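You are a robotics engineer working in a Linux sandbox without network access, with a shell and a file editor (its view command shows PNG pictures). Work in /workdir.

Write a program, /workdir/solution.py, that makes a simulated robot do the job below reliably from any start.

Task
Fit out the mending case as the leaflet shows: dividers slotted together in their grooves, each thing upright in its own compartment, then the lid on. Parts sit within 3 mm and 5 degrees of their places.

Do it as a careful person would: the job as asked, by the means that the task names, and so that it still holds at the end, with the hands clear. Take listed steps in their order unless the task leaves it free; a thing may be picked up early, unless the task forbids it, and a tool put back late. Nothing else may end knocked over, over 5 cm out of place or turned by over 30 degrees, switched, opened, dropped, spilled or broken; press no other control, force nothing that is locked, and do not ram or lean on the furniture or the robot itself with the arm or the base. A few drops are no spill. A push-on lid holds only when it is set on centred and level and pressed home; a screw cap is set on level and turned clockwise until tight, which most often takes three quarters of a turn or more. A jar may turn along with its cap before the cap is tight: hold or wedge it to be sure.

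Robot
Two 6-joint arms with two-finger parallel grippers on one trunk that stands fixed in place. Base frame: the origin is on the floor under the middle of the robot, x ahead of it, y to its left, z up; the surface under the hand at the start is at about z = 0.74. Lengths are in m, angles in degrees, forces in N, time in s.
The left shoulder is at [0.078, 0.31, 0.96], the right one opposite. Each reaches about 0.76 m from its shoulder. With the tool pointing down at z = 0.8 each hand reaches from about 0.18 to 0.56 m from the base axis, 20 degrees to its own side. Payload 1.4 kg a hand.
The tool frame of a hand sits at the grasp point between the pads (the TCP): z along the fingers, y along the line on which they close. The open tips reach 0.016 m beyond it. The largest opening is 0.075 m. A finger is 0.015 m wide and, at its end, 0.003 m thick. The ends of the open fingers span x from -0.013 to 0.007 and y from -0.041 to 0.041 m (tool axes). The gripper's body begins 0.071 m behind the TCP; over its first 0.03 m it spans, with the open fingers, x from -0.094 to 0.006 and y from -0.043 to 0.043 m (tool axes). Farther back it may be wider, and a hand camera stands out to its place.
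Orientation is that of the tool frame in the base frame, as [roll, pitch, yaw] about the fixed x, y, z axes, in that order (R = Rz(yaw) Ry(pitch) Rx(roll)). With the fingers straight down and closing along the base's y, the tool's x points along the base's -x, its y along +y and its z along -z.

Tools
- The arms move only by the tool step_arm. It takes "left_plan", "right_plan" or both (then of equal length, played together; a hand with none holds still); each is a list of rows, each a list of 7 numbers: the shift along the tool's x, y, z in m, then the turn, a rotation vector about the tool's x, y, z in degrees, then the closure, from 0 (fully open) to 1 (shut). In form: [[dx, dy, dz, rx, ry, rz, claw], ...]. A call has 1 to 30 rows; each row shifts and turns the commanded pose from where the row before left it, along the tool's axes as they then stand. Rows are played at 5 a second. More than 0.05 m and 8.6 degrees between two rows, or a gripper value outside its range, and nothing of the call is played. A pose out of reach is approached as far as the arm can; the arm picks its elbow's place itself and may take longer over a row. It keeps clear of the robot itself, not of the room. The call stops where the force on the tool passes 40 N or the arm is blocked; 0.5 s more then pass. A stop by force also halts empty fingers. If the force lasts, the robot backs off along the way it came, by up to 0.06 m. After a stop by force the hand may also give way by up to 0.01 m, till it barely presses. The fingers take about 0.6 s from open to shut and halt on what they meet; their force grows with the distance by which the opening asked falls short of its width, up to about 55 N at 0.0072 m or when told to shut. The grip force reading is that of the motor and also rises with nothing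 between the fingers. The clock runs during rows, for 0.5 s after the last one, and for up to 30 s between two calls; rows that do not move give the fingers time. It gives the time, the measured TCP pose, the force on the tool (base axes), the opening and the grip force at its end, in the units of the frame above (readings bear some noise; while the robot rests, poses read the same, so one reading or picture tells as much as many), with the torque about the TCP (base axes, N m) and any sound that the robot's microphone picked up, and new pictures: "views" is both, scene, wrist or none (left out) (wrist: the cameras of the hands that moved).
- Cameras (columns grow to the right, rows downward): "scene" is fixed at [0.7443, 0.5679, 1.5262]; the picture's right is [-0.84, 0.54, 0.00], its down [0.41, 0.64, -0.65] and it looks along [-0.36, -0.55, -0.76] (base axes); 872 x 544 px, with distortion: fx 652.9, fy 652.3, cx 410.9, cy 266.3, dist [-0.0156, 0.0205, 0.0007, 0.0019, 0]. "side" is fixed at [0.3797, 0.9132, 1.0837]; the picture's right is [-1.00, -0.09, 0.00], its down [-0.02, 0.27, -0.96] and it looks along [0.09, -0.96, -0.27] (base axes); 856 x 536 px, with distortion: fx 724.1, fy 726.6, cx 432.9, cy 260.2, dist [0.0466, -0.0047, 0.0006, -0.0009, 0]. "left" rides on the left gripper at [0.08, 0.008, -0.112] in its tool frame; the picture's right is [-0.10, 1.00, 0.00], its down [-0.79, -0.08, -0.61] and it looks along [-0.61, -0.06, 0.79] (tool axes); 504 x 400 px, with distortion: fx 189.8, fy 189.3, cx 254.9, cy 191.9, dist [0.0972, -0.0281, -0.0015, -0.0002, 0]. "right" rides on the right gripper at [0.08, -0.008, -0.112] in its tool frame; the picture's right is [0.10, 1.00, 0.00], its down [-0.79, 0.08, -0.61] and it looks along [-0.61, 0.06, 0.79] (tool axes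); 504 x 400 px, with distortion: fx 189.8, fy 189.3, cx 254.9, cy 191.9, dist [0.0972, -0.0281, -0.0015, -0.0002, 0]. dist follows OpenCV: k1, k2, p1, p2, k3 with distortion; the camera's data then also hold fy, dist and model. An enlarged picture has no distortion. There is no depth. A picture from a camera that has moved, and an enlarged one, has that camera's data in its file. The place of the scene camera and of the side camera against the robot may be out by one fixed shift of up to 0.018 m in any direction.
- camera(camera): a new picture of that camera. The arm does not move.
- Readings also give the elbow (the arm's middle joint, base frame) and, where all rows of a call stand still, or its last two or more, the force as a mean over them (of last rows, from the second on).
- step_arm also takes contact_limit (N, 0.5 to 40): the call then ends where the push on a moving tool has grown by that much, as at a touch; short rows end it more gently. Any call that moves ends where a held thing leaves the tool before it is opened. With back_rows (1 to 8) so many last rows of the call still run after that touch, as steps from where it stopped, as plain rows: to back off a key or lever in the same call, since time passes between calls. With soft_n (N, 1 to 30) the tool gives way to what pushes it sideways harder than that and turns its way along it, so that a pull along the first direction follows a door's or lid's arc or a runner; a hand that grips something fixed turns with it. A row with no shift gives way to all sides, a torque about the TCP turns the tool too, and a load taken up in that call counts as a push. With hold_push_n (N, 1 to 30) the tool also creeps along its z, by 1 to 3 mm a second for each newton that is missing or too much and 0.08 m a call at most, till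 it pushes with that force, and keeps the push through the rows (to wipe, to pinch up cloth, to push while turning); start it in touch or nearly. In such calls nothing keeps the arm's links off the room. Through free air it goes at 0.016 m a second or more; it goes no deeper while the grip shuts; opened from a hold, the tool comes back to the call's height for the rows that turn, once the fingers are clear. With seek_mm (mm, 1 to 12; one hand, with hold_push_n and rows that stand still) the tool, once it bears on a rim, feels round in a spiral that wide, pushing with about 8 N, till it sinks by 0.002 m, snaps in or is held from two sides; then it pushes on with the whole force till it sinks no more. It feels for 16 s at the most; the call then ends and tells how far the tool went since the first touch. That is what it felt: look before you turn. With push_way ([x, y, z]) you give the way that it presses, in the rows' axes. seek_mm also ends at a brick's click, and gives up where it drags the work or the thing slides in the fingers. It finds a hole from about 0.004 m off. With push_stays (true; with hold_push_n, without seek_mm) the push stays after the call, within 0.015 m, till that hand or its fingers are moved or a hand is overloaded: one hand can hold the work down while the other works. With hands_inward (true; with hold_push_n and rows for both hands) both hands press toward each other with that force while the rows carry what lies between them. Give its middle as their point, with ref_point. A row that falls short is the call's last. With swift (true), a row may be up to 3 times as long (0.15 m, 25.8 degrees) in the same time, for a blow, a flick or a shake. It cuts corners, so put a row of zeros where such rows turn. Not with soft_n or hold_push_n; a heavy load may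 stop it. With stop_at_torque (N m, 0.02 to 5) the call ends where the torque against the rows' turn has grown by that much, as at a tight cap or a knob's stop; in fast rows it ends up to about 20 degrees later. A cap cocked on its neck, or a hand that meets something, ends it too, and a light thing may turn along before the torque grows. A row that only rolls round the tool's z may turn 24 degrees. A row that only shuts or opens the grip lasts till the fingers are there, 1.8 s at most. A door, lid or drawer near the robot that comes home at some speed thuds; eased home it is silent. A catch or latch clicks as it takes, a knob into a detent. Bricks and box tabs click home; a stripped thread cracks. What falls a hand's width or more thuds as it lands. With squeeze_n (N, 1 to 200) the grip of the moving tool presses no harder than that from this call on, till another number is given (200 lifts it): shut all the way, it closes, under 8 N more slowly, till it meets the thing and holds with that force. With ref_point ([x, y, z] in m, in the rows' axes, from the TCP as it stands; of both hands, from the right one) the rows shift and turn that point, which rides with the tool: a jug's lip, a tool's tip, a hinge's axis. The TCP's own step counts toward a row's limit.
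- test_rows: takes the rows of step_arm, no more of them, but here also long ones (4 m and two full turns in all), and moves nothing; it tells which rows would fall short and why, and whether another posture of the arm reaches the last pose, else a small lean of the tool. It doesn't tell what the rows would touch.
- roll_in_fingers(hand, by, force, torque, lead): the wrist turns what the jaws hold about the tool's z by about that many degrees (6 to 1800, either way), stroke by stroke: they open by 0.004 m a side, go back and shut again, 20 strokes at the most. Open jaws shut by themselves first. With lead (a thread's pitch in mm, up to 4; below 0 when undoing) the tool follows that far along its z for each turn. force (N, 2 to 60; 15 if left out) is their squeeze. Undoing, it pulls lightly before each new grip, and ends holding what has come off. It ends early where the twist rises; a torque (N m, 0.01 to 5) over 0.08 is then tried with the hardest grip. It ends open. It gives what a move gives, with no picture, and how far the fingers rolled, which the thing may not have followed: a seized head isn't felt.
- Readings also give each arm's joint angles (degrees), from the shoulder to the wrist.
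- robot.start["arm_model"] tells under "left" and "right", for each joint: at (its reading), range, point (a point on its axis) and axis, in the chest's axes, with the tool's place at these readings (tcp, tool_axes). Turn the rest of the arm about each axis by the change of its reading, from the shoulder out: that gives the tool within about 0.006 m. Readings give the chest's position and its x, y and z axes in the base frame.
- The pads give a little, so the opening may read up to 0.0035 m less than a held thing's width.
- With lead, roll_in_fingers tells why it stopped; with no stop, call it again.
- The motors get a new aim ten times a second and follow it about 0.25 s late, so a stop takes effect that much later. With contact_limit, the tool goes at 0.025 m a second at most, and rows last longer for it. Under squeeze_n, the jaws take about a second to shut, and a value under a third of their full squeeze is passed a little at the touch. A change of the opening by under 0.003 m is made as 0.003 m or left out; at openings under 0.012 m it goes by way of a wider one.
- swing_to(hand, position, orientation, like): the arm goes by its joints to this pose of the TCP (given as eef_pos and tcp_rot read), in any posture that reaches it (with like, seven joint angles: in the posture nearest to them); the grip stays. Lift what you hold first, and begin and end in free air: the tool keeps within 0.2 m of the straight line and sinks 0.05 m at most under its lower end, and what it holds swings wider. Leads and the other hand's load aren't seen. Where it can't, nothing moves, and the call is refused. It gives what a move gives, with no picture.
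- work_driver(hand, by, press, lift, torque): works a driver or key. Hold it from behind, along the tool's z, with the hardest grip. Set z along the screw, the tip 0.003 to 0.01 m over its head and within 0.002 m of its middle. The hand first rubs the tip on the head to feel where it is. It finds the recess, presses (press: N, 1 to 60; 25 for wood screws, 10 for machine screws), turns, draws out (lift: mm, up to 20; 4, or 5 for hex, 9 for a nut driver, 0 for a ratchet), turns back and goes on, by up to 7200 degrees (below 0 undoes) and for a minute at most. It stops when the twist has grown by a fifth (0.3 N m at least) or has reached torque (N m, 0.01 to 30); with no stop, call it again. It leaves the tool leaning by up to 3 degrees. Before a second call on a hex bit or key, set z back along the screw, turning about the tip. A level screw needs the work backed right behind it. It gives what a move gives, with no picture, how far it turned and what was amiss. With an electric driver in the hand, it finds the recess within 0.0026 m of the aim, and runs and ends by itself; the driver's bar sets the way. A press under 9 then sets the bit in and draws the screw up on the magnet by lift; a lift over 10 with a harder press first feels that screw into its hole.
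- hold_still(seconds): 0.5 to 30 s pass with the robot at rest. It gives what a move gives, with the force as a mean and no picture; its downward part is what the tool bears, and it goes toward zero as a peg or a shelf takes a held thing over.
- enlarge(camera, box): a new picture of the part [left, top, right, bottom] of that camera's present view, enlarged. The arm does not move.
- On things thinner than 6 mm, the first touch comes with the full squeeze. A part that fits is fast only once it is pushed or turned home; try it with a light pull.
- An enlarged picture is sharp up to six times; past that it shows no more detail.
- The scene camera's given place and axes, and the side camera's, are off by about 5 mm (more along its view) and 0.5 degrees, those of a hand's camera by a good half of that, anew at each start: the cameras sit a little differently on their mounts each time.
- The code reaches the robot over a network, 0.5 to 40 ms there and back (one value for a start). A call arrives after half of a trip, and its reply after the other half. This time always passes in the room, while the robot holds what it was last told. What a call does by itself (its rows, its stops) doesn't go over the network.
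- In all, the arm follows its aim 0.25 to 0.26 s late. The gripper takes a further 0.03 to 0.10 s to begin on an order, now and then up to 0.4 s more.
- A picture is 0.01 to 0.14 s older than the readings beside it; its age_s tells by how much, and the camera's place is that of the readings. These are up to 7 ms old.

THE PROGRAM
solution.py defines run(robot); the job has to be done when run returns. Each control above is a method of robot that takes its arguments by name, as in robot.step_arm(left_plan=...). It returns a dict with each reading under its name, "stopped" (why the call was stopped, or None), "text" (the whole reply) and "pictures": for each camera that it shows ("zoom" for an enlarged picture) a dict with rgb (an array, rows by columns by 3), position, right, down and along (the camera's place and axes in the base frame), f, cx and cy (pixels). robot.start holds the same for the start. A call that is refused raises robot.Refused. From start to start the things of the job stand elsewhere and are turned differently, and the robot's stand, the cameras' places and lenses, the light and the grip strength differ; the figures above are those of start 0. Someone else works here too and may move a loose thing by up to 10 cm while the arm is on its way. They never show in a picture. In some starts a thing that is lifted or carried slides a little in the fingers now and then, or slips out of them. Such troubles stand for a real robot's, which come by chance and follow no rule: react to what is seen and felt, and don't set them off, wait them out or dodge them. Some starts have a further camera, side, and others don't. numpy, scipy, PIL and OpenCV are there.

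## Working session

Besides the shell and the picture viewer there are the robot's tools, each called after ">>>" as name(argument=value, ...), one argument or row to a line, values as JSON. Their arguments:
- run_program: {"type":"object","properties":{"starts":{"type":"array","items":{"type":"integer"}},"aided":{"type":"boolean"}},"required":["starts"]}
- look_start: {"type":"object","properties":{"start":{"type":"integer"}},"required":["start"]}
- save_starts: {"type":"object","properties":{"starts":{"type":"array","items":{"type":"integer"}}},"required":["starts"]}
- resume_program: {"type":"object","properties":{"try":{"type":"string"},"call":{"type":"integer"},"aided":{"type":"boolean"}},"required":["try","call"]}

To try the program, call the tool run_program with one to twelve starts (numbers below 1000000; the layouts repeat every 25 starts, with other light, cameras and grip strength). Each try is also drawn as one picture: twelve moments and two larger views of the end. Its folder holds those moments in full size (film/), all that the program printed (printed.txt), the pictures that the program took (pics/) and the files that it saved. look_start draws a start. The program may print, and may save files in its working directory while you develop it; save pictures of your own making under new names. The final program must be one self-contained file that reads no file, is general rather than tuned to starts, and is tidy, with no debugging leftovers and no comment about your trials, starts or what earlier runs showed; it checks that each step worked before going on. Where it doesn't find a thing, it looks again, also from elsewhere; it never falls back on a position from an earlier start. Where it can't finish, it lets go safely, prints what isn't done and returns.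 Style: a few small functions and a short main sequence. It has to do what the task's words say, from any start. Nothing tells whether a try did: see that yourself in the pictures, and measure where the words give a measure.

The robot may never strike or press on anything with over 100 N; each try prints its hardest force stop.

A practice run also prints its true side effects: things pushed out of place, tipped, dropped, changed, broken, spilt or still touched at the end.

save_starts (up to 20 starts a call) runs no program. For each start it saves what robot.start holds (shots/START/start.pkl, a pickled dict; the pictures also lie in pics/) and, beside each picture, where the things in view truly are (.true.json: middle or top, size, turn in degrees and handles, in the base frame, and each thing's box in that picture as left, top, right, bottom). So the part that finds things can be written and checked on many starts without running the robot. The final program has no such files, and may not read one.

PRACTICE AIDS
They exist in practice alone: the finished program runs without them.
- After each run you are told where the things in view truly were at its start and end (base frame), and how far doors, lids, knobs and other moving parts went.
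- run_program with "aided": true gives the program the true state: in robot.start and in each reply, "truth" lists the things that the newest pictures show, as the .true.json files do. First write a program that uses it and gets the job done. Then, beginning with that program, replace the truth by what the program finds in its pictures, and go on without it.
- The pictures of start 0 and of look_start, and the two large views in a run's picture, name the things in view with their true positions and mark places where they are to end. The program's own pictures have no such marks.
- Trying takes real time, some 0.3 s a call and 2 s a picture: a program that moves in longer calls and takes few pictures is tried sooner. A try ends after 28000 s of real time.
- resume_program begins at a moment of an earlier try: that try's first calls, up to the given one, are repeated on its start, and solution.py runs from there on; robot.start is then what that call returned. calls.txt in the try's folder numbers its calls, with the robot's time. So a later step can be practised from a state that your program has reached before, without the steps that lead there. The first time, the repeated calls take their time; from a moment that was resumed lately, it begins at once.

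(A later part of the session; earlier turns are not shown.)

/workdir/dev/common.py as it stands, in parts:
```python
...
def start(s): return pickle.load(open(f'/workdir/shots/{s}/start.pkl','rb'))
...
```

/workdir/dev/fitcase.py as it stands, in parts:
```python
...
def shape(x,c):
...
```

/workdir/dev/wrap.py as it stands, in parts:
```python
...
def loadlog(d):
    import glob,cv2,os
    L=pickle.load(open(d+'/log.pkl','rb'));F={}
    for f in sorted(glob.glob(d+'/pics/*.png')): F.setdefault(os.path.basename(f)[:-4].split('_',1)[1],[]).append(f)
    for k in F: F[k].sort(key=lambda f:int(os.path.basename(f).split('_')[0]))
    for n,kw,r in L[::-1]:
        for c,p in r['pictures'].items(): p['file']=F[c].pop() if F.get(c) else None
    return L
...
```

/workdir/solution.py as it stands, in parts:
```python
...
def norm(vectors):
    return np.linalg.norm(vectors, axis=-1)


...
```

>>> run_program(
  starts=[200,201,202,203,204,205,206,207,208,209,210,211],
)

```text
start 200: the program ran to its end; ended at 986 s after 523 calls; force stops 0; side effects: none; picture: runs/039_start200/film.png
truly, at the start (base frame, m): mending case middle [0.512, 0.07, 0.754], turned -91.0 degrees; long divider middle [0.53, -0.133, 0.757], turned 162.0 degrees; long divider middle [0.507, -0.2, 0.757], turned 162.0 degrees; short divider middle [0.541, -0.1, 0.757], turned 162.0 degrees; short divider middle [0.518, -0.166, 0.757], turned 162.0 degrees; short divider middle [0.496, -0.233, 0.757], turned 162.0 degrees; grey darning wool middle [0.65, 0.055, 0.761], turned -8.0 degrees; brown darning wool middle [0.271, 0.381, 0.761], turned -58.0 degrees; blue darning wool middle [0.323, -0.127, 0.761], turned -7.0 degrees; black darning wool middle [0.644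, 0.172, 0.761], turned -137.0 degrees; red button tube middle [0.406, 0.357, 0.762], turned 26.0 degrees; white button tube middle [0.355, 0.288, 0.762], turned -164.0 degrees; green button tube middle [0.31, 0.13, 0.762], turned 34.0 degrees; purple needle case middle [0.372, 0.112, 0.763], turned 162.0 degrees; orange pin pot middle [0.377, 0.172, 0.758], turned 10.0 degrees; yellow beeswax block middle [0.317, -0.004, 0.757], turned 121.0 degrees
truly, at the end (base frame, m): mending case middle [0.495, 0.059, 0.754], turned -90.0 degrees; long divider middle [0.517, 0.059, 0.757], turned -90.0 degrees; long divider middle [0.473, 0.059, 0.757], turned -90.0 degrees; short divider middle [0.495, 0.059, 0.757], turned 180.0 degrees; short divider middle [0.495, 0.107, 0.757], turned 180.0 degrees; short divider middle [0.495, 0.011, 0.757], turned 180.0 degrees; grey darning wool middle [0.54, 0.132, 0.767], turned -28.0 degrees; brown darning wool middle [0.539, 0.083, 0.767], turned -130.0 degrees; blue darning wool middle [0.539, 0.035, 0.767], turned 36.0 degrees; black darning wool middle [0.537, -0.013, 0.767], turned -146.0 degrees; red button tube middle [0.496, 0.131, 0.768], turned -6.0 degrees; white button tube middle [0.495, 0.083, 0.768], turned -178.0 degrees; green button tube middle [0.495, 0.035, 0.768], turned 25.0 degrees; purple needle case middle [0.494, -0.014, 0.769], turned 130.0 degrees; orange pin pot middle [0.451, 0.131, 0.764], turned 8.0 degrees; yellow beeswax block middle [0.452, 0.083, 0.763], turned 104.0 degrees

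start 201: the program ran to its end; ended at 980 s after 504 calls; force stops 0; side effects: none; picture: runs/039_start201/film.png
truly, at the start (base frame, m): mending case middle [0.486, 0.066, 0.754], turned -87.0 degrees; long divider middle [0.512, -0.113, 0.757], turned 171.0 degrees; long divider middle [0.502, -0.182, 0.757], turned 171.0 degrees; short divider middle [0.518, -0.078, 0.757], turned 171.0 degrees; short divider middle [0.507, -0.148, 0.757], turned 171.0 degrees; short divider middle [0.496, -0.217, 0.757], turned 171.0 degrees; grey darning wool middle [0.342, 0.28, 0.761], turned -1.0 degrees; brown darning wool middle [0.365, 0.041, 0.761], turned 176.0 degrees; blue darning wool middle [0.295, -0.158, 0.761], turned -43.0 degrees; black darning wool middle [0.365, -0.153, 0.761], turned 131.0 degrees; red button tube middle [0.279, 0.232, 0.762], turned -157.0 degrees; white button tube middle [0.304, 0.397, 0.762], turned 8.0 degrees; green button tube middle [0.352, -0.221, 0.762], turned 173.0 degrees; purple needle case middle [0.279, -0.283, 0.763], turned -145.0 degrees; orange pin pot middle [0.355, 0.185, 0.758], turned -41.0 degrees; yellow beeswax block middle [0.363, 0.101, 0.757], turned -125.0 degrees
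truly, at the end (base frame, m): mending case middle [0.487, 0.067, 0.754], turned -87.0 degrees; long divider middle [0.509, 0.068, 0.757], turned -87.0 degrees; long divider middle [0.465, 0.066, 0.757], turned -87.0 degrees; short divider middle [0.487, 0.067, 0.757], turned -177.0 degrees; short divider middle [0.484, 0.114, 0.757], turned -177.0 degrees; short divider middle [0.489, 0.019, 0.757], turned -177.0 degrees; grey darning wool middle [0.527, 0.141, 0.767], turned -16.0 degrees; brown darning wool middle [0.529, 0.093, 0.767], turned -155.0 degrees; blue darning wool middle [0.531, 0.044, 0.767], turned 0.0 degrees; black darning wool middle [0.535, -0.003, 0.767], turned 149.0 degrees; red button tube middle [0.483, 0.137, 0.768], turned -114.0 degrees; white button tube middle [0.485, 0.091, 0.768], turned -52.0 degrees; green button tube middle [0.487, 0.043, 0.768], turned 172.0 degrees; purple needle case middle [0.49, -0.005, 0.769], turned 173.0 degrees; orange pin pot middle [0.439, 0.136, 0.764], turned -44.0 degrees; yellow beeswax block middle [0.442, 0.088, 0.763], turned -132.0 degrees
Setback: the blue wool is not where it was.

start 202: the program ran to its end; ended at 1115 s after 601 calls; force stops 0; side effects: none; picture: runs/039_start202/film.png
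truly, at the start (base frame, m): mending case middle [0.574, 0.173, 0.754], turned 93.0 degrees; long divider middle [0.593, -0.02, 0.757], turned -167.0 degrees; long divider middle [0.609, -0.088, 0.757], turned -167.0 degrees; short divider middle [0.586, 0.014, 0.757], turned -167.0 degrees; short divider middle [0.601, -0.054, 0.757], turned -167.0 degrees; short divider middle [0.617, -0.122, 0.757], turned -167.0 degrees; grey darning wool middle [0.363, 0.469, 0.761], turned 166.0 degrees; brown darning wool middle [0.422, 0.176, 0.761], turned -122.0 degrees; blue darning wool middle [0.446, 0.23, 0.761], turned 170.0 degrees; black darning wool middle [0.445, 0.113, 0.761], turned 122.0 degrees; red button tube middle [0.341, -0.037, 0.762], turned 63.0 degrees; white button tube middle [0.472, 0.485, 0.762], turned 127.0 degrees; green button tube middle [0.469, -0.082, 0.762], turned -67.0 degrees; purple needle case middle [0.375, 0.24, 0.763], turned 132.0 degrees; orange pin pot middle [0.719, 0.205, 0.758], turned 6.0 degrees; yellow beeswax block middle [0.45, 0.279, 0.757], turned -175.0 degrees
truly, at the end (base frame, m): mending case middle [0.426, 0.117, 0.754], turned 94.0 degrees; long divider middle [0.448, 0.118, 0.757], turned -86.0 degrees; long divider middle [0.404, 0.115, 0.757], turned -86.0 degrees; short divider middle [0.425, 0.117, 0.757], turned -176.0 degrees; short divider middle [0.422, 0.165, 0.757], turned -176.0 degrees; short divider middle [0.429, 0.069, 0.757], turned -176.0 degrees; grey darning wool middle [0.463, 0.192, 0.767], turned 120.0 degrees; brown darning wool middle [0.466, 0.144, 0.767], turned -112.0 degrees; blue darning wool middle [0.471, 0.096, 0.767], turned 129.0 degrees; black darning wool middle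 [0.475, 0.049, 0.767], turned 105.0 degrees; red button tube middle [0.42, 0.188, 0.768], turned 108.0 degrees; white button tube middle [0.424, 0.141, 0.768], turned 90.0 degrees; green button tube middle [0.426, 0.093, 0.768], turned -48.0 degrees; purple needle case middle [0.432, 0.045, 0.769], turned 96.0 degrees; orange pin pot middle [0.375, 0.185, 0.764], turned 29.0 degrees; yellow beeswax block middle [0.381, 0.138, 0.763], turned 149.0 degrees

start 203: the program ran to its end; ended at 1115 s after 584 calls; force stops 0; side effects: none; picture: runs/039_start203/film.png
truly, at the start (base frame, m): mending case middle [0.511, 0.231, 0.754], turned -89.0 degrees; long divider middle [0.569, 0.035, 0.757], turned -165.0 degrees; long divider middle [0.588, -0.033, 0.757], turned -165.0 degrees; short divider middle [0.56, 0.069, 0.757], turned -165.0 degrees; short divider middle [0.578, 0.001, 0.757], turned -165.0 degrees; short divider middle [0.597, -0.066, 0.757], turned -165.0 degrees; grey darning wool middle [0.337, 0.208, 0.761], turned 146.0 degrees; brown darning wool middle [0.297, 0.396, 0.761], turned 74.0 degrees; blue darning wool middle [0.291, 0.062, 0.761], turned -165.0 degrees; black darning wool middle [0.329, -0.093, 0.761], turned 161.0 degrees; red button tube middle [0.34, 0.497, 0.762], turned 58.0 degrees; white button tube middle [0.529, 0.378, 0.762], turned 155.0 degrees; green button tube middle [0.352, 0.026, 0.762], turned -82.0 degrees; purple needle case middle [0.403, 0.087, 0.763], turned 25.0 degrees; orange pin pot middle [0.334, 0.139, 0.758], turned 7.0 degrees; yellow beeswax block middle [0.248, 0.174, 0.757], turned 172.0 degrees
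truly, at the end (base frame, m): mending case middle [0.386, 0.149, 0.754], turned -69.0 degrees; long divider middle [0.407, 0.157, 0.757], turned -69.0 degrees; long divider middle [0.366, 0.141, 0.757], turned -69.0 degrees; short divider middle [0.386, 0.149, 0.757], turned -159.0 degrees; short divider middle [0.369, 0.194, 0.757], turned -159.0 degrees; short divider middle [0.403, 0.104, 0.757], turned -159.0 degrees; grey darning wool middle [0.402, 0.231, 0.767], turned 165.0 degrees; brown darning wool middle [0.418, 0.187, 0.767], turned -14.0 degrees; blue darning wool middle [0.436, 0.143, 0.767], turned -137.0 degrees; black darning wool middle [0.452, 0.099, 0.767], turned 173.0 degrees; red button tube middle [0.359, 0.216, 0.768], turned 19.0 degrees; white button tube middle [0.376, 0.172, 0.768], turned 124.0 degrees; green button tube middle [0.394, 0.127, 0.768], turned -84.0 degrees; purple needle case middle [0.411, 0.081, 0.769], turned 24.0 degrees; orange pin pot middle [0.32, 0.2, 0.764], turned 3.0 degrees; yellow beeswax block middle [0.336, 0.156, 0.763], turned 167.0 degrees

start 204: the program ran to its end; ended at 1056 s after 559 calls; force stops 0; side effects: none; picture: runs/039_start204/film.png
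truly, at the start (base frame, m): mending case middle [0.544, 0.174, 0.754], turned 170.0 degrees; long divider middle [0.568, -0.011, 0.757], turned -175.0 degrees; long divider middle [0.574, -0.08, 0.757], turned -175.0 degrees; short divider middle [0.565, 0.024, 0.757], turned -175.0 degrees; short divider middle [0.571, -0.046, 0.757], turned -175.0 degrees; short divider middle [0.577, -0.115, 0.757], turned -175.0 degrees; grey darning wool middle [0.437, -0.028, 0.761], turned -19.0 degrees; brown darning wool middle [0.339, 0.497, 0.761], turned 93.0 degrees; blue darning wool middle [0.635, -0.172, 0.761], turned -84.0 degrees; black darning wool middle [0.38, 0.128, 0.761], turned 171.0 degrees; red button tube middle [0.373, 0.213, 0.762], turned 124.0 degrees; white button tube middle [0.38, 0.447, 0.762], turned -16.0 degrees; green button tube middle [0.432, -0.115, 0.762], turned 158.0 degrees; purple needle case middle [0.304, 0.146, 0.763], turned 156.0 degrees; orange pin pot middle [0.383, 0.277, 0.758], turned 12.0 degrees; yellow beeswax block middle [0.374, 0.352, 0.757], turned 114.0 degrees
truly, at the end (base frame, m): mending case middle [0.409, 0.127, 0.754], turned 180.0 degrees; long divider middle [0.409, 0.149, 0.757], turned 180.0 degrees; long divider middle [0.409, 0.105, 0.757], turned 180.0 degrees; short divider middle [0.409, 0.127, 0.757], turned -90.0 degrees; short divider middle [0.361, 0.127, 0.757], turned -90.0 degrees; short divider middle [0.457, 0.127, 0.757], turned -90.0 degrees; grey darning wool middle [0.338, 0.171, 0.767], turned -16.0 degrees; brown darning wool middle [0.386, 0.171, 0.767], turned 34.0 degrees; blue darning wool middle [0.434, 0.171, 0.767], turned -33.0 degrees; black darning wool middle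 [0.48, 0.171, 0.767], turned -177.0 degrees; red button tube middle [0.337, 0.128, 0.768], turned 83.0 degrees; white button tube middle [0.386, 0.126, 0.768], turned -82.0 degrees; green button tube middle [0.433, 0.127, 0.768], turned -155.0 degrees; purple needle case middle [0.482, 0.126, 0.769], turned -137.0 degrees; orange pin pot middle [0.338, 0.084, 0.764], turned -46.0 degrees; yellow beeswax block middle [0.384, 0.083, 0.763], turned 58.0 degrees

start 205: the program ran to its end; ended at 1170 s after 603 calls; force stops 0; side effects: none; picture: runs/039_start205/film.png
truly, at the start (base frame, m): mending case middle [0.574, 0.069, 0.754], turned -81.0 degrees; long divider middle [0.525, -0.12, 0.757], turned 178.0 degrees; long divider middle [0.523, -0.19, 0.757], turned 178.0 degrees; short divider middle [0.527, -0.085, 0.757], turned 178.0 degrees; short divider middle [0.524, -0.155, 0.757], turned 178.0 degrees; short divider middle [0.522, -0.225, 0.757], turned 178.0 degrees; grey darning wool middle [0.4, 0.139, 0.761], turned -26.0 degrees; brown darning wool middle [0.397, 0.321, 0.761], turned 147.0 degrees; blue darning wool middle [0.381, -0.198, 0.761], turned -95.0 degrees; black darning wool middle [0.345, -0.127, 0.761], turned 42.0 degrees; red button tube middle [0.338, 0.173, 0.762], turned 1.0 degrees; white button tube middle [0.334, 0.371, 0.762], turned 14.0 degrees; green button tube middle [0.607, -0.297, 0.762], turned 166.0 degrees; purple needle case middle [0.318, -0.029, 0.763], turned 86.0 degrees; orange pin pot middle [0.382, 0.251, 0.758], turned -36.0 degrees; yellow beeswax block middle [0.304, 0.233, 0.757], turned -147.0 degrees
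truly, at the end (base frame, m): mending case middle [0.499, 0.053, 0.754], turned -80.0 degrees; long divider middle [0.521, 0.057, 0.757], turned -80.0 degrees; long divider middle [0.478, 0.049, 0.757], turned -80.0 degrees; short divider middle [0.5, 0.053, 0.757], turned -170.0 degrees; short divider middle [0.492, 0.101, 0.757], turned -170.0 degrees; short divider middle [0.508, 0.006, 0.757], turned -170.0 degrees; grey darning wool middle [0.532, 0.131, 0.767], turned -20.0 degrees; brown darning wool middle [0.538, 0.083, 0.767], turned 107.0 degrees; blue darning wool middle [0.547, 0.036, 0.767], turned -66.0 degrees; black darning wool middle [0.555, -0.011, 0.767], turned 29.0 degrees; red button tube middle [0.488, 0.125, 0.768], turned 15.0 degrees; white button tube middle [0.495, 0.077, 0.768], turned -42.0 degrees; green button tube middle [0.503, 0.028, 0.768], turned -157.0 degrees; purple needle case middle [0.511, -0.018, 0.769], turned 58.0 degrees; orange pin pot middle [0.444, 0.116, 0.764], turned -53.0 degrees; yellow beeswax block middle [0.453, 0.068, 0.763], turned -169.0 degrees

start 206: the program ran to its end; ended at 1101 s after 579 calls; force stops 0; side effects: none; picture: runs/039_start206/film.png
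truly, at the start (base frame, m): mending case middle [0.592, 0.086, 0.754], turned -77.0 degrees; long divider middle [0.557, -0.13, 0.757], turned 175.0 degrees; long divider middle [0.55, -0.2, 0.757], turned 175.0 degrees; short divider middle [0.56, -0.095, 0.757], turned 175.0 degrees; short divider middle [0.554, -0.165, 0.757], turned 175.0 degrees; short divider middle [0.547, -0.235, 0.757], turned 175.0 degrees; grey darning wool middle [0.411, -0.059, 0.761], turned 101.0 degrees; brown darning wool middle [0.428, 0.104, 0.761], turned 146.0 degrees; blue darning wool middle [0.347, -0.253, 0.761], turned -93.0 degrees; black darning wool middle [0.406, -0.238, 0.761], turned 158.0 degrees; red button tube middle [0.407, 0.011, 0.762], turned 147.0 degrees; white button tube middle [0.376, 0.343, 0.762], turned 95.0 degrees; green button tube middle [0.335, -0.006, 0.762], turned -69.0 degrees; purple needle case middle [0.303, 0.341, 0.763], turned -154.0 degrees; orange pin pot middle [0.298, 0.272, 0.758], turned -11.0 degrees; yellow beeswax block middle [0.456, 0.174, 0.757], turned 159.0 degrees
truly, at the end (base frame, m): mending case middle [0.468, 0.05, 0.754], turned -77.0 degrees; long divider middle [0.49, 0.055, 0.757], turned -77.0 degrees; long divider middle [0.447, 0.045, 0.757], turned -77.0 degrees; short divider middle [0.468, 0.05, 0.757], turned -167.0 degrees; short divider middle [0.458, 0.097, 0.757], turned -167.0 degrees; short divider middle [0.479, 0.003, 0.757], turned -167.0 degrees; grey darning wool middle [0.495, 0.129, 0.767], turned 126.0 degrees; brown darning wool middle [0.506, 0.084, 0.767], turned 170.0 degrees; blue darning wool middle [0.516, 0.035, 0.767], turned -78.0 degrees; black darning wool middle [0.529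, -0.01, 0.767], turned 179.0 degrees; red button tube middle [0.452, 0.121, 0.768], turned 175.0 degrees; white button tube middle [0.464, 0.074, 0.768], turned 56.0 degrees; green button tube middle [0.474, 0.026, 0.768], turned -90.0 degrees; purple needle case middle [0.484, -0.021, 0.769], turned 109.0 degrees; orange pin pot middle [0.409, 0.109, 0.764], turned 27.0 degrees; yellow beeswax block middle [0.421, 0.064, 0.763], turned 119.0 degrees

start 207: the program ran to its end; ended at 1171 s after 598 calls; force stops 0; side effects: none; picture: runs/039_start207/film.png
truly, at the start (base frame, m): mending case middle [0.519, 0.073, 0.754], turned -84.0 degrees; long divider middle [0.506, -0.124, 0.757], turned 173.0 degrees; long divider middle [0.497, -0.193, 0.757], turned 173.0 degrees; short divider middle [0.51, -0.089, 0.757], turned 173.0 degrees; short divider middle [0.502, -0.159, 0.757], turned 173.0 degrees; short divider middle [0.493, -0.228, 0.757], turned 173.0 degrees; grey darning wool middle [0.373, 0.143, 0.761], turned -21.0 degrees; brown darning wool middle [0.351, 0.235, 0.761], turned -97.0 degrees; blue darning wool middle [0.309, -0.024, 0.761], turned -128.0 degrees; black darning wool middle [0.557, -0.351, 0.761], turned 64.0 degrees; red button tube middle [0.398, 0.088, 0.762], turned 15.0 degrees; white button tube middle [0.306, 0.062, 0.762], turned 21.0 degrees; green button tube middle [0.39, -0.304, 0.762], turned 111.0 degrees; purple needle case middle [0.373, -0.11, 0.763], turned 10.0 degrees; orange pin pot middle [0.279, 0.124, 0.758], turned -130.0 degrees; yellow beeswax block middle [0.337, 0.344, 0.757], turned 131.0 degrees
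truly, at the end (base frame, m): mending case middle [0.501, 0.061, 0.754], turned -83.0 degrees; long divider middle [0.523, 0.064, 0.757], turned -83.0 degrees; long divider middle [0.479, 0.059, 0.757], turned -83.0 degrees; short divider middle [0.501, 0.062, 0.757], turned -173.0 degrees; short divider middle [0.495, 0.109, 0.757], turned -173.0 degrees; short divider middle [0.506, 0.014, 0.757], turned -173.0 degrees; grey darning wool middle [0.537, 0.138, 0.767], turned -25.0 degrees; brown darning wool middle [0.542, 0.091, 0.767], turned -120.0 degrees; blue darning wool middle [0.547, 0.044, 0.767], turned -103.0 degrees; black darning wool middle [0.554, -0.003, 0.767], turned 114.0 degrees; red button tube middle [0.491, 0.134, 0.768], turned 32.0 degrees; white button tube middle [0.498, 0.086, 0.768], turned 63.0 degrees; green button tube middle [0.502, 0.038, 0.768], turned 138.0 degrees; purple needle case middle [0.509, -0.01, 0.769], turned 0.0 degrees; orange pin pot middle [0.449, 0.127, 0.764], turned -79.0 degrees; yellow beeswax block middle [0.455, 0.081, 0.763], turned 56.0 degrees
Setback: the fingers missed the lid.

start 208: the program ran to its end; ended at 1085 s after 574 calls; force stops 0; side effects: none; picture: runs/039_start208/film.png
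truly, at the start (base frame, m): mending case middle [0.619, 0.079, 0.754], turned -97.0 degrees; long divider middle [0.618, -0.111, 0.757], turned 173.0 degrees; long divider middle [0.609, -0.18, 0.757], turned 173.0 degrees; short divider middle [0.622, -0.076, 0.757], turned 173.0 degrees; short divider middle [0.614, -0.145, 0.757], turned 173.0 degrees; short divider middle [0.605, -0.215, 0.757], turned 173.0 degrees; grey darning wool middle [0.376, 0.258, 0.761], turned -171.0 degrees; brown darning wool middle [0.462, 0.11, 0.761], turned 117.0 degrees; blue darning wool middle [0.341, -0.111, 0.761], turned -59.0 degrees; black darning wool middle [0.456, -0.226, 0.761], turned 4.0 degrees; red button tube middle [0.407, 0.339, 0.762], turned -22.0 degrees; white button tube middle [0.35, 0.438, 0.762], turned -96.0 degrees; green button tube middle [0.389, -0.164, 0.762], turned -65.0 degrees; purple needle case middle [0.371, 0.201, 0.763], turned 154.0 degrees; orange pin pot middle [0.426, -0.05, 0.758], turned -101.0 degrees; yellow beeswax block middle [0.384, 0.097, 0.757], turned -35.0 degrees
truly, at the end (base frame, m): mending case middle [0.497, 0.064, 0.754], turned -86.0 degrees; long divider middle [0.519, 0.066, 0.757], turned -86.0 degrees; long divider middle [0.475, 0.063, 0.757], turned -86.0 degrees; short divider middle [0.497, 0.065, 0.757], turned -176.0 degrees; short divider middle [0.494, 0.112, 0.757], turned -176.0 degrees; short divider middle [0.501, 0.017, 0.757], turned -176.0 degrees; grey darning wool middle [0.537, 0.139, 0.767], turned 178.0 degrees; brown darning wool middle [0.538, 0.092, 0.767], turned 119.0 degrees; blue darning wool middle [0.543, 0.044, 0.767], turned -30.0 degrees; black darning wool middle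 [0.547, -0.004, 0.767], turned 37.0 degrees; red button tube middle [0.491, 0.137, 0.768], turned -50.0 degrees; white button tube middle [0.495, 0.088, 0.768], turned -136.0 degrees; green button tube middle [0.497, 0.041, 0.768], turned -47.0 degrees; purple needle case middle [0.502, -0.006, 0.769], turned 124.0 degrees; orange pin pot middle [0.448, 0.133, 0.764], turned -68.0 degrees; yellow beeswax block middle [0.451, 0.085, 0.763], turned -42.0 degrees

start 209: the program ran to its end; ended at 1036 s after 537 calls; force stops 0; side effects: none; picture: runs/039_start209/film.png
truly, at the start (base frame, m): mending case middle [0.53, 0.158, 0.754], turned -172.0 degrees; long divider middle [0.495, -0.012, 0.757], turned -180.0 degrees; long divider middle [0.495, -0.082, 0.757], turned -180.0 degrees; short divider middle [0.495, 0.023, 0.757], turned -180.0 degrees; short divider middle [0.495, -0.047, 0.757], turned -180.0 degrees; short divider middle [0.495, -0.117, 0.757], turned -180.0 degrees; grey darning wool middle [0.458, 0.307, 0.761], turned -126.0 degrees; brown darning wool middle [0.334, 0.278, 0.761], turned 171.0 degrees; blue darning wool middle [0.287, -0.027, 0.761], turned 170.0 degrees; black darning wool middle [0.434, -0.193, 0.761], turned -117.0 degrees; red button tube middle [0.304, 0.049, 0.762], turned -66.0 degrees; white button tube middle [0.272, 0.241, 0.762], turned 10.0 degrees; green button tube middle [0.586, -0.195, 0.762], turned 141.0 degrees; purple needle case middle [0.268, 0.302, 0.763], turned 116.0 degrees; orange pin pot middle [0.354, -0.092, 0.758], turned -143.0 degrees; yellow beeswax block middle [0.263, 0.445, 0.757], turned -168.0 degrees
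truly, at the end (base frame, m): mending case middle [0.391, 0.14, 0.754], turned 179.0 degrees; long divider middle [0.391, 0.162, 0.757], turned 179.0 degrees; long divider middle [0.391, 0.118, 0.757], turned 179.0 degrees; short divider middle [0.391, 0.14, 0.757], turned -91.0 degrees; short divider middle [0.343, 0.141, 0.757], turned -91.0 degrees; short divider middle [0.439, 0.139, 0.757], turned -91.0 degrees; grey darning wool middle [0.321, 0.186, 0.767], turned -174.0 degrees; brown darning wool middle [0.368, 0.184, 0.767], turned 166.0 degrees; blue darning wool middle [0.416, 0.183, 0.767], turned -142.0 degrees; black darning wool middle [0.464, 0.182, 0.767], turned -80.0 degrees; red button tube middle [0.318, 0.141, 0.768], turned -74.0 degrees; white button tube middle [0.366, 0.141, 0.768], turned 69.0 degrees; green button tube middle [0.415, 0.138, 0.768], turned -179.0 degrees; purple needle case middle [0.463, 0.139, 0.769], turned 58.0 degrees; orange pin pot middle [0.317, 0.098, 0.764], turned -110.0 degrees; yellow beeswax block middle [0.367, 0.098, 0.763], turned 64.0 degrees
Setback: the fingers missed the case's wall.

start 210: the program ran to its end; ended at 1121 s after 581 calls; force stops 0; side effects: none; picture: runs/039_start210/film.png
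truly, at the start (base frame, m): mending case middle [0.645, 0.175, 0.754], turned -90.0 degrees; long divider middle [0.631, -0.021, 0.757], turned -150.0 degrees; long divider middle [0.666, -0.082, 0.757], turned -150.0 degrees; short divider middle [0.613, 0.009, 0.757], turned -150.0 degrees; short divider middle [0.648, -0.052, 0.757], turned -150.0 degrees; short divider middle [0.684, -0.112, 0.757], turned -150.0 degrees; grey darning wool middle [0.484, 0.487, 0.761], turned -54.0 degrees; brown darning wool middle [0.409, 0.169, 0.761], turned 101.0 degrees; blue darning wool middle [0.44, 0.066, 0.761], turned 61.0 degrees; black darning wool middle [0.533, -0.158, 0.761], turned 176.0 degrees; red button tube middle [0.439, -0.111, 0.762], turned -34.0 degrees; white button tube middle [0.462, 0.134, 0.762], turned 159.0 degrees; green button tube middle [0.468, 0.323, 0.762], turned -94.0 degrees; purple needle case middle [0.439, -0.037, 0.763], turned 140.0 degrees; orange pin pot middle [0.484, 0.231, 0.758], turned 106.0 degrees; yellow beeswax block middle [0.411, 0.367, 0.758], turned -112.0 degrees
truly, at the end (base frame, m): mending case middle [0.463, 0.116, 0.754], turned -89.0 degrees; long divider middle [0.485, 0.117, 0.757], turned -89.0 degrees; long divider middle [0.442, 0.116, 0.757], turned -88.0 degrees; short divider middle [0.464, 0.117, 0.757], turned -178.0 degrees; short divider middle [0.462, 0.164, 0.757], turned -179.0 degrees; short divider middle [0.465, 0.068, 0.757], turned -178.0 degrees; grey darning wool middle [0.507, 0.189, 0.767], turned -91.0 degrees; brown darning wool middle [0.505, 0.142, 0.767], turned 139.0 degrees; blue darning wool middle [0.507, 0.095, 0.767], turned 81.0 degrees; black darning wool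 middle [0.508, 0.046, 0.767], turned -163.0 degrees; red button tube middle [0.461, 0.189, 0.768], turned -2.0 degrees; white button tube middle [0.464, 0.14, 0.768], turned 157.0 degrees; green button tube middle [0.463, 0.093, 0.768], turned -100.0 degrees; purple needle case middle [0.465, 0.045, 0.769], turned 162.0 degrees; orange pin pot middle [0.417, 0.187, 0.764], turned 98.0 degrees; yellow beeswax block middle [0.418, 0.139, 0.763], turned -123.0 degrees
Setback: the brown wool is not where it was.

start 211: the program ran to its end; ended at 1037 s after 530 calls; force stops 0; side effects: none; picture: runs/039_start211/film.png
truly, at the start (base frame, m): mending case middle [0.587, 0.087, 0.754], turned -79.0 degrees; long divider middle [0.569, -0.133, 0.757], turned -167.0 degrees; long divider middle [0.584, -0.201, 0.757], turned -167.0 degrees; short divider middle [0.561, -0.099, 0.757], turned -167.0 degrees; short divider middle [0.577, -0.167, 0.757], turned -167.0 degrees; short divider middle [0.592, -0.235, 0.757], turned -167.0 degrees; grey darning wool middle [0.319, 0.323, 0.761], turned -90.0 degrees; brown darning wool middle [0.347, 0.059, 0.761], turned 90.0 degrees; blue darning wool middle [0.316, -0.144, 0.761], turned -139.0 degrees; black darning wool middle [0.412, -0.058, 0.761], turned 31.0 degrees; red button tube middle [0.347, 0.187, 0.762], turned 57.0 degrees; white button tube middle [0.396, 0.245, 0.762], turned 64.0 degrees; green button tube middle [0.422, 0.136, 0.762], turned 139.0 degrees; purple needle case middle [0.386, -0.148, 0.763], turned -103.0 degrees; orange pin pot middle [0.443, 0.186, 0.758], turned -90.0 degrees; yellow beeswax block middle [0.324, 0.267, 0.757], turned 173.0 degrees
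truly, at the end (base frame, m): mending case middle [0.484, 0.036, 0.754], turned -79.0 degrees; long divider middle [0.506, 0.041, 0.757], turned -79.0 degrees; long divider middle [0.463, 0.032, 0.757], turned -79.0 degrees; short divider middle [0.485, 0.037, 0.757], turned -169.0 degrees; short divider middle [0.475, 0.084, 0.757], turned -169.0 degrees; short divider middle [0.494, -0.01, 0.757], turned -169.0 degrees; grey darning wool middle [0.514, 0.115, 0.767], turned -154.0 degrees; brown darning wool middle [0.524, 0.069, 0.767], turned 92.0 degrees; blue darning wool middle [0.533, 0.023, 0.767], turned -121.0 degrees; black darning wool middle [0.541, -0.026, 0.767], turned 16.0 degrees; red button tube middle [0.471, 0.107, 0.768], turned 77.0 degrees; white button tube middle [0.481, 0.059, 0.768], turned 30.0 degrees; green button tube middle [0.489, 0.014, 0.768], turned 113.0 degrees; purple needle case middle [0.499, -0.035, 0.769], turned -97.0 degrees; orange pin pot middle [0.428, 0.099, 0.764], turned -91.0 degrees; yellow beeswax block middle [0.438, 0.051, 0.763], turned -177.0 degrees
```

```bash
cd /workdir && cp solution.py dev/built_039.py && cat > dev/measure.py <<'EOF'
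# end truth in mm: case x y yaw; 5 dividers x y yaw; 10 things x y
import sys,numpy as np
names='grey brown blue black red white green needle pin wax'.split()
cells=np.array([(x,y) for y in(44,0,-44) for x in(-72,-24,24,72)])[:10];div=np.array([(0,22),(0,-22),(0,0),(-48,0),(48,0)])
def fit(P,Q):
    p,q=P-P.mean(0),Q-Q.mean(0);return np.arctan2((p[:,0]*q[:,1]-p[:,1]*q[:,0]).sum(),(p*q).sum())
for line in sys.stdin:
    if not line.strip(): continue
    s,c,d,t=[np.array(x.split(),float) for x in line.split('|')];d=d.reshape(5,3);t=t.reshape(10,2)
    best=None
    for flip in(0,180):
        a=np.radians(c[2]+flip);R=np.array([[np.cos(a),-np.sin(a)],[np.sin(a),np.cos(a)]])
        e=np.linalg.norm((t-c[:2])@R-cells,axis=1);f=np.linalg.norm(((d[:,:2]-c[:2])@R)[:,None]-div,axis=2).min(0)
        if best is None or e.max()<best[0].max(): best=e,f
    e,f=best;turn=np.abs((d[:,2]-c[2]+45)%90-45).max()
    print(int(s[0]),'things: worst %.1f mm (%s), mean %.1f; dividers: worst %.1f mm, %d deg'%(e.max(),names[e.argmax()],e.mean(),f.max(),turn))
EOF
dev/py dev/measure.py <<'EOF'
200|495 59 -90|517 59 -90 473 59 -90 495 59 180 495 107 180 495 11 180|540 132 539 83 539 35 537 -13 496 131 495 83 495 35 494 -14 451 131 452 83
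201|487 67 -87|509 68 -87 465 66 -87 487 67 -177 484 114 -177 489 19 -177|527 141 529 93 531 44 535 -3 483 137 485 91 487 43 490 -5 439 136 442 88
202|426 117 94|448 118 -86 404 115 -86 425 117 -176 422 165 -176 429 69 -176|463 192 466 144 471 96 475 49 420 188 424 141 426 93 432 45 375 185 381 138
203|386 149 -69|407 157 -69 366 141 -69 386 149 -159 369 194 -159 403 104 -159|402 231 418 187 436 143 452 99 359 216 376 172 394 127 411 81 320 200 336 156
204|409 127 180|409 149 180 409 105 180 409 127 -90 361 127 -90 457 127 -90|338 171 386 171 434 171 480 171 337 128 386 126 433 127 482 126 338 84 384 83
205|499 53 -80|521 57 -80 478 49 -80 500 53 -170 492 101 -170 508 6 -170|532 131 538 83 547 36 555 -11 488 125 495 77 503 28 511 -18 444 116 453 68
206|468 50 -77|490 55 -77 447 45 -77 468 50 -167 458 97 -167 479 3 -167|495 129 506 84 516 35 529 -10 452 121 464 74 474 26 484 -21 409 109 421 64
207|501 61 -83|523 64 -83 479 59 -83 501 62 -173 495 109 -173 506 14 -173|537 138 542 91 547 44 554 -3 491 134 498 86 502 38 509 -10 449 127 455 81
208|497 64 -86|519 66 -86 475 63 -86 497 65 -176 494 112 -176 501 17 -176|537 139 538 92 543 44 547 -4 491 137 495 88 497 41 502 -6 448 133 451 85
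209|391 140 179|391 162 179 391 118 179 391 140 -91 343 141 -91 439 139 -91|321 186 368 184 416 183 464 182 318 141 366 141 415 138 463 139 317 98 367 98
210|463 116 -89|485 117 -89 442 116 -88 464 117 -178 462 164 -179 465 68 -178|507 189 505 142 507 95 508 46 461 189 464 140 463 93 465 45 417 187 418 139
211|484 36 -79|506 41 -79 463 32 -79 485 37 -169 475 84 -169 494 -10 -169|514 115 524 69 533 23 541 -26 471 107 481 59 489 14 499 -35 428 99 438 51
EOF
cat > dev/ends.py <<'EOF'
# montage per run: the four last review pictures are the last zooms before the lid; then the last picture
import sys,glob,json,cv2,numpy as np,re
rows=[]
for d in sorted(glob.glob(f'/workdir/runs/{sys.argv[1]}_start*'))[int(sys.argv[2]):int(sys.argv[3])]:
    fs=sorted(f for f in glob.glob(d+'/pics/*.png'));kind=''.join(re.sub(r'.*_(\w).*',r'\1',f.split('/')[-1]) for f in fs)
    i=[m.start() for m in re.finditer('lzlzrzrz',kind)][-1]
    pick=[fs[i+3],fs[i+7],fs[-1]]
    ims=[]
    for f in pick:
        m=cv2.imread(f);k=min(520/m.shape[1],390/m.shape[0]);m=cv2.resize(m,None,fx=k,fy=k,interpolation=cv2.INTER_AREA);o=np.zeros((390,520,3),np.uint8);o[:m.shape[0],:m.shape[1]]=m[:390,:520];ims.append(o)
    cv2.putText(ims[0],d.split('start')[1],(5,25),0,0.8,(0,0,255),2);rows.append(np.hstack(ims))
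cv2.imwrite(sys.argv[4],np.vstack(rows))
EOF
ls runs/039_start200/pics | tail -5; ls runs/039_start200/pics | wc -l; for k in 0 1 2; do dev/py dev/ends.py 039 $((k*4)) $((k*4+4)) view/e$k.png; done
```

```text
200 things: worst 2.0 mm (black), mean 0.7; dividers: worst 0.0 mm, 0 deg
201 things: worst 1.9 mm (red), mean 0.9; dividers: worst 1.1 mm, 0 deg
202 things: worst 2.2 mm (brown), mean 1.3; dividers: worst 1.0 mm, 0 deg
203 things: worst 1.7 mm (black), mean 1.0; dividers: worst 0.6 mm, 0 deg
204 things: worst 1.4 mm (white), mean 1.0; dividers: worst 0.0 mm, 0 deg
205 things: worst 2.2 mm (grey), mean 1.2; dividers: worst 1.5 mm, 0 deg
206 things: worst 1.9 mm (black), mean 1.2; dividers: worst 0.8 mm, 0 deg
207 things: worst 2.2 mm (black), mean 1.4; dividers: worst 1.1 mm, 0 deg
208 things: worst 1.9 mm (green), mean 1.1; dividers: worst 1.1 mm, 0 deg
209 things: worst 1.8 mm (wax), mean 1.1; dividers: worst 0.4 mm, 0 deg
210 things: worst 2.3 mm (blue), mean 1.3; dividers: worst 1.4 mm, 1 deg
211 things: worst 2.5 mm (blue), mean 1.3; dividers: worst 1.4 mm, 0 deg
562_zoom.png
565_zoom.json
565_zoom.png
569_zoom.json
569_zoom.png
362
```

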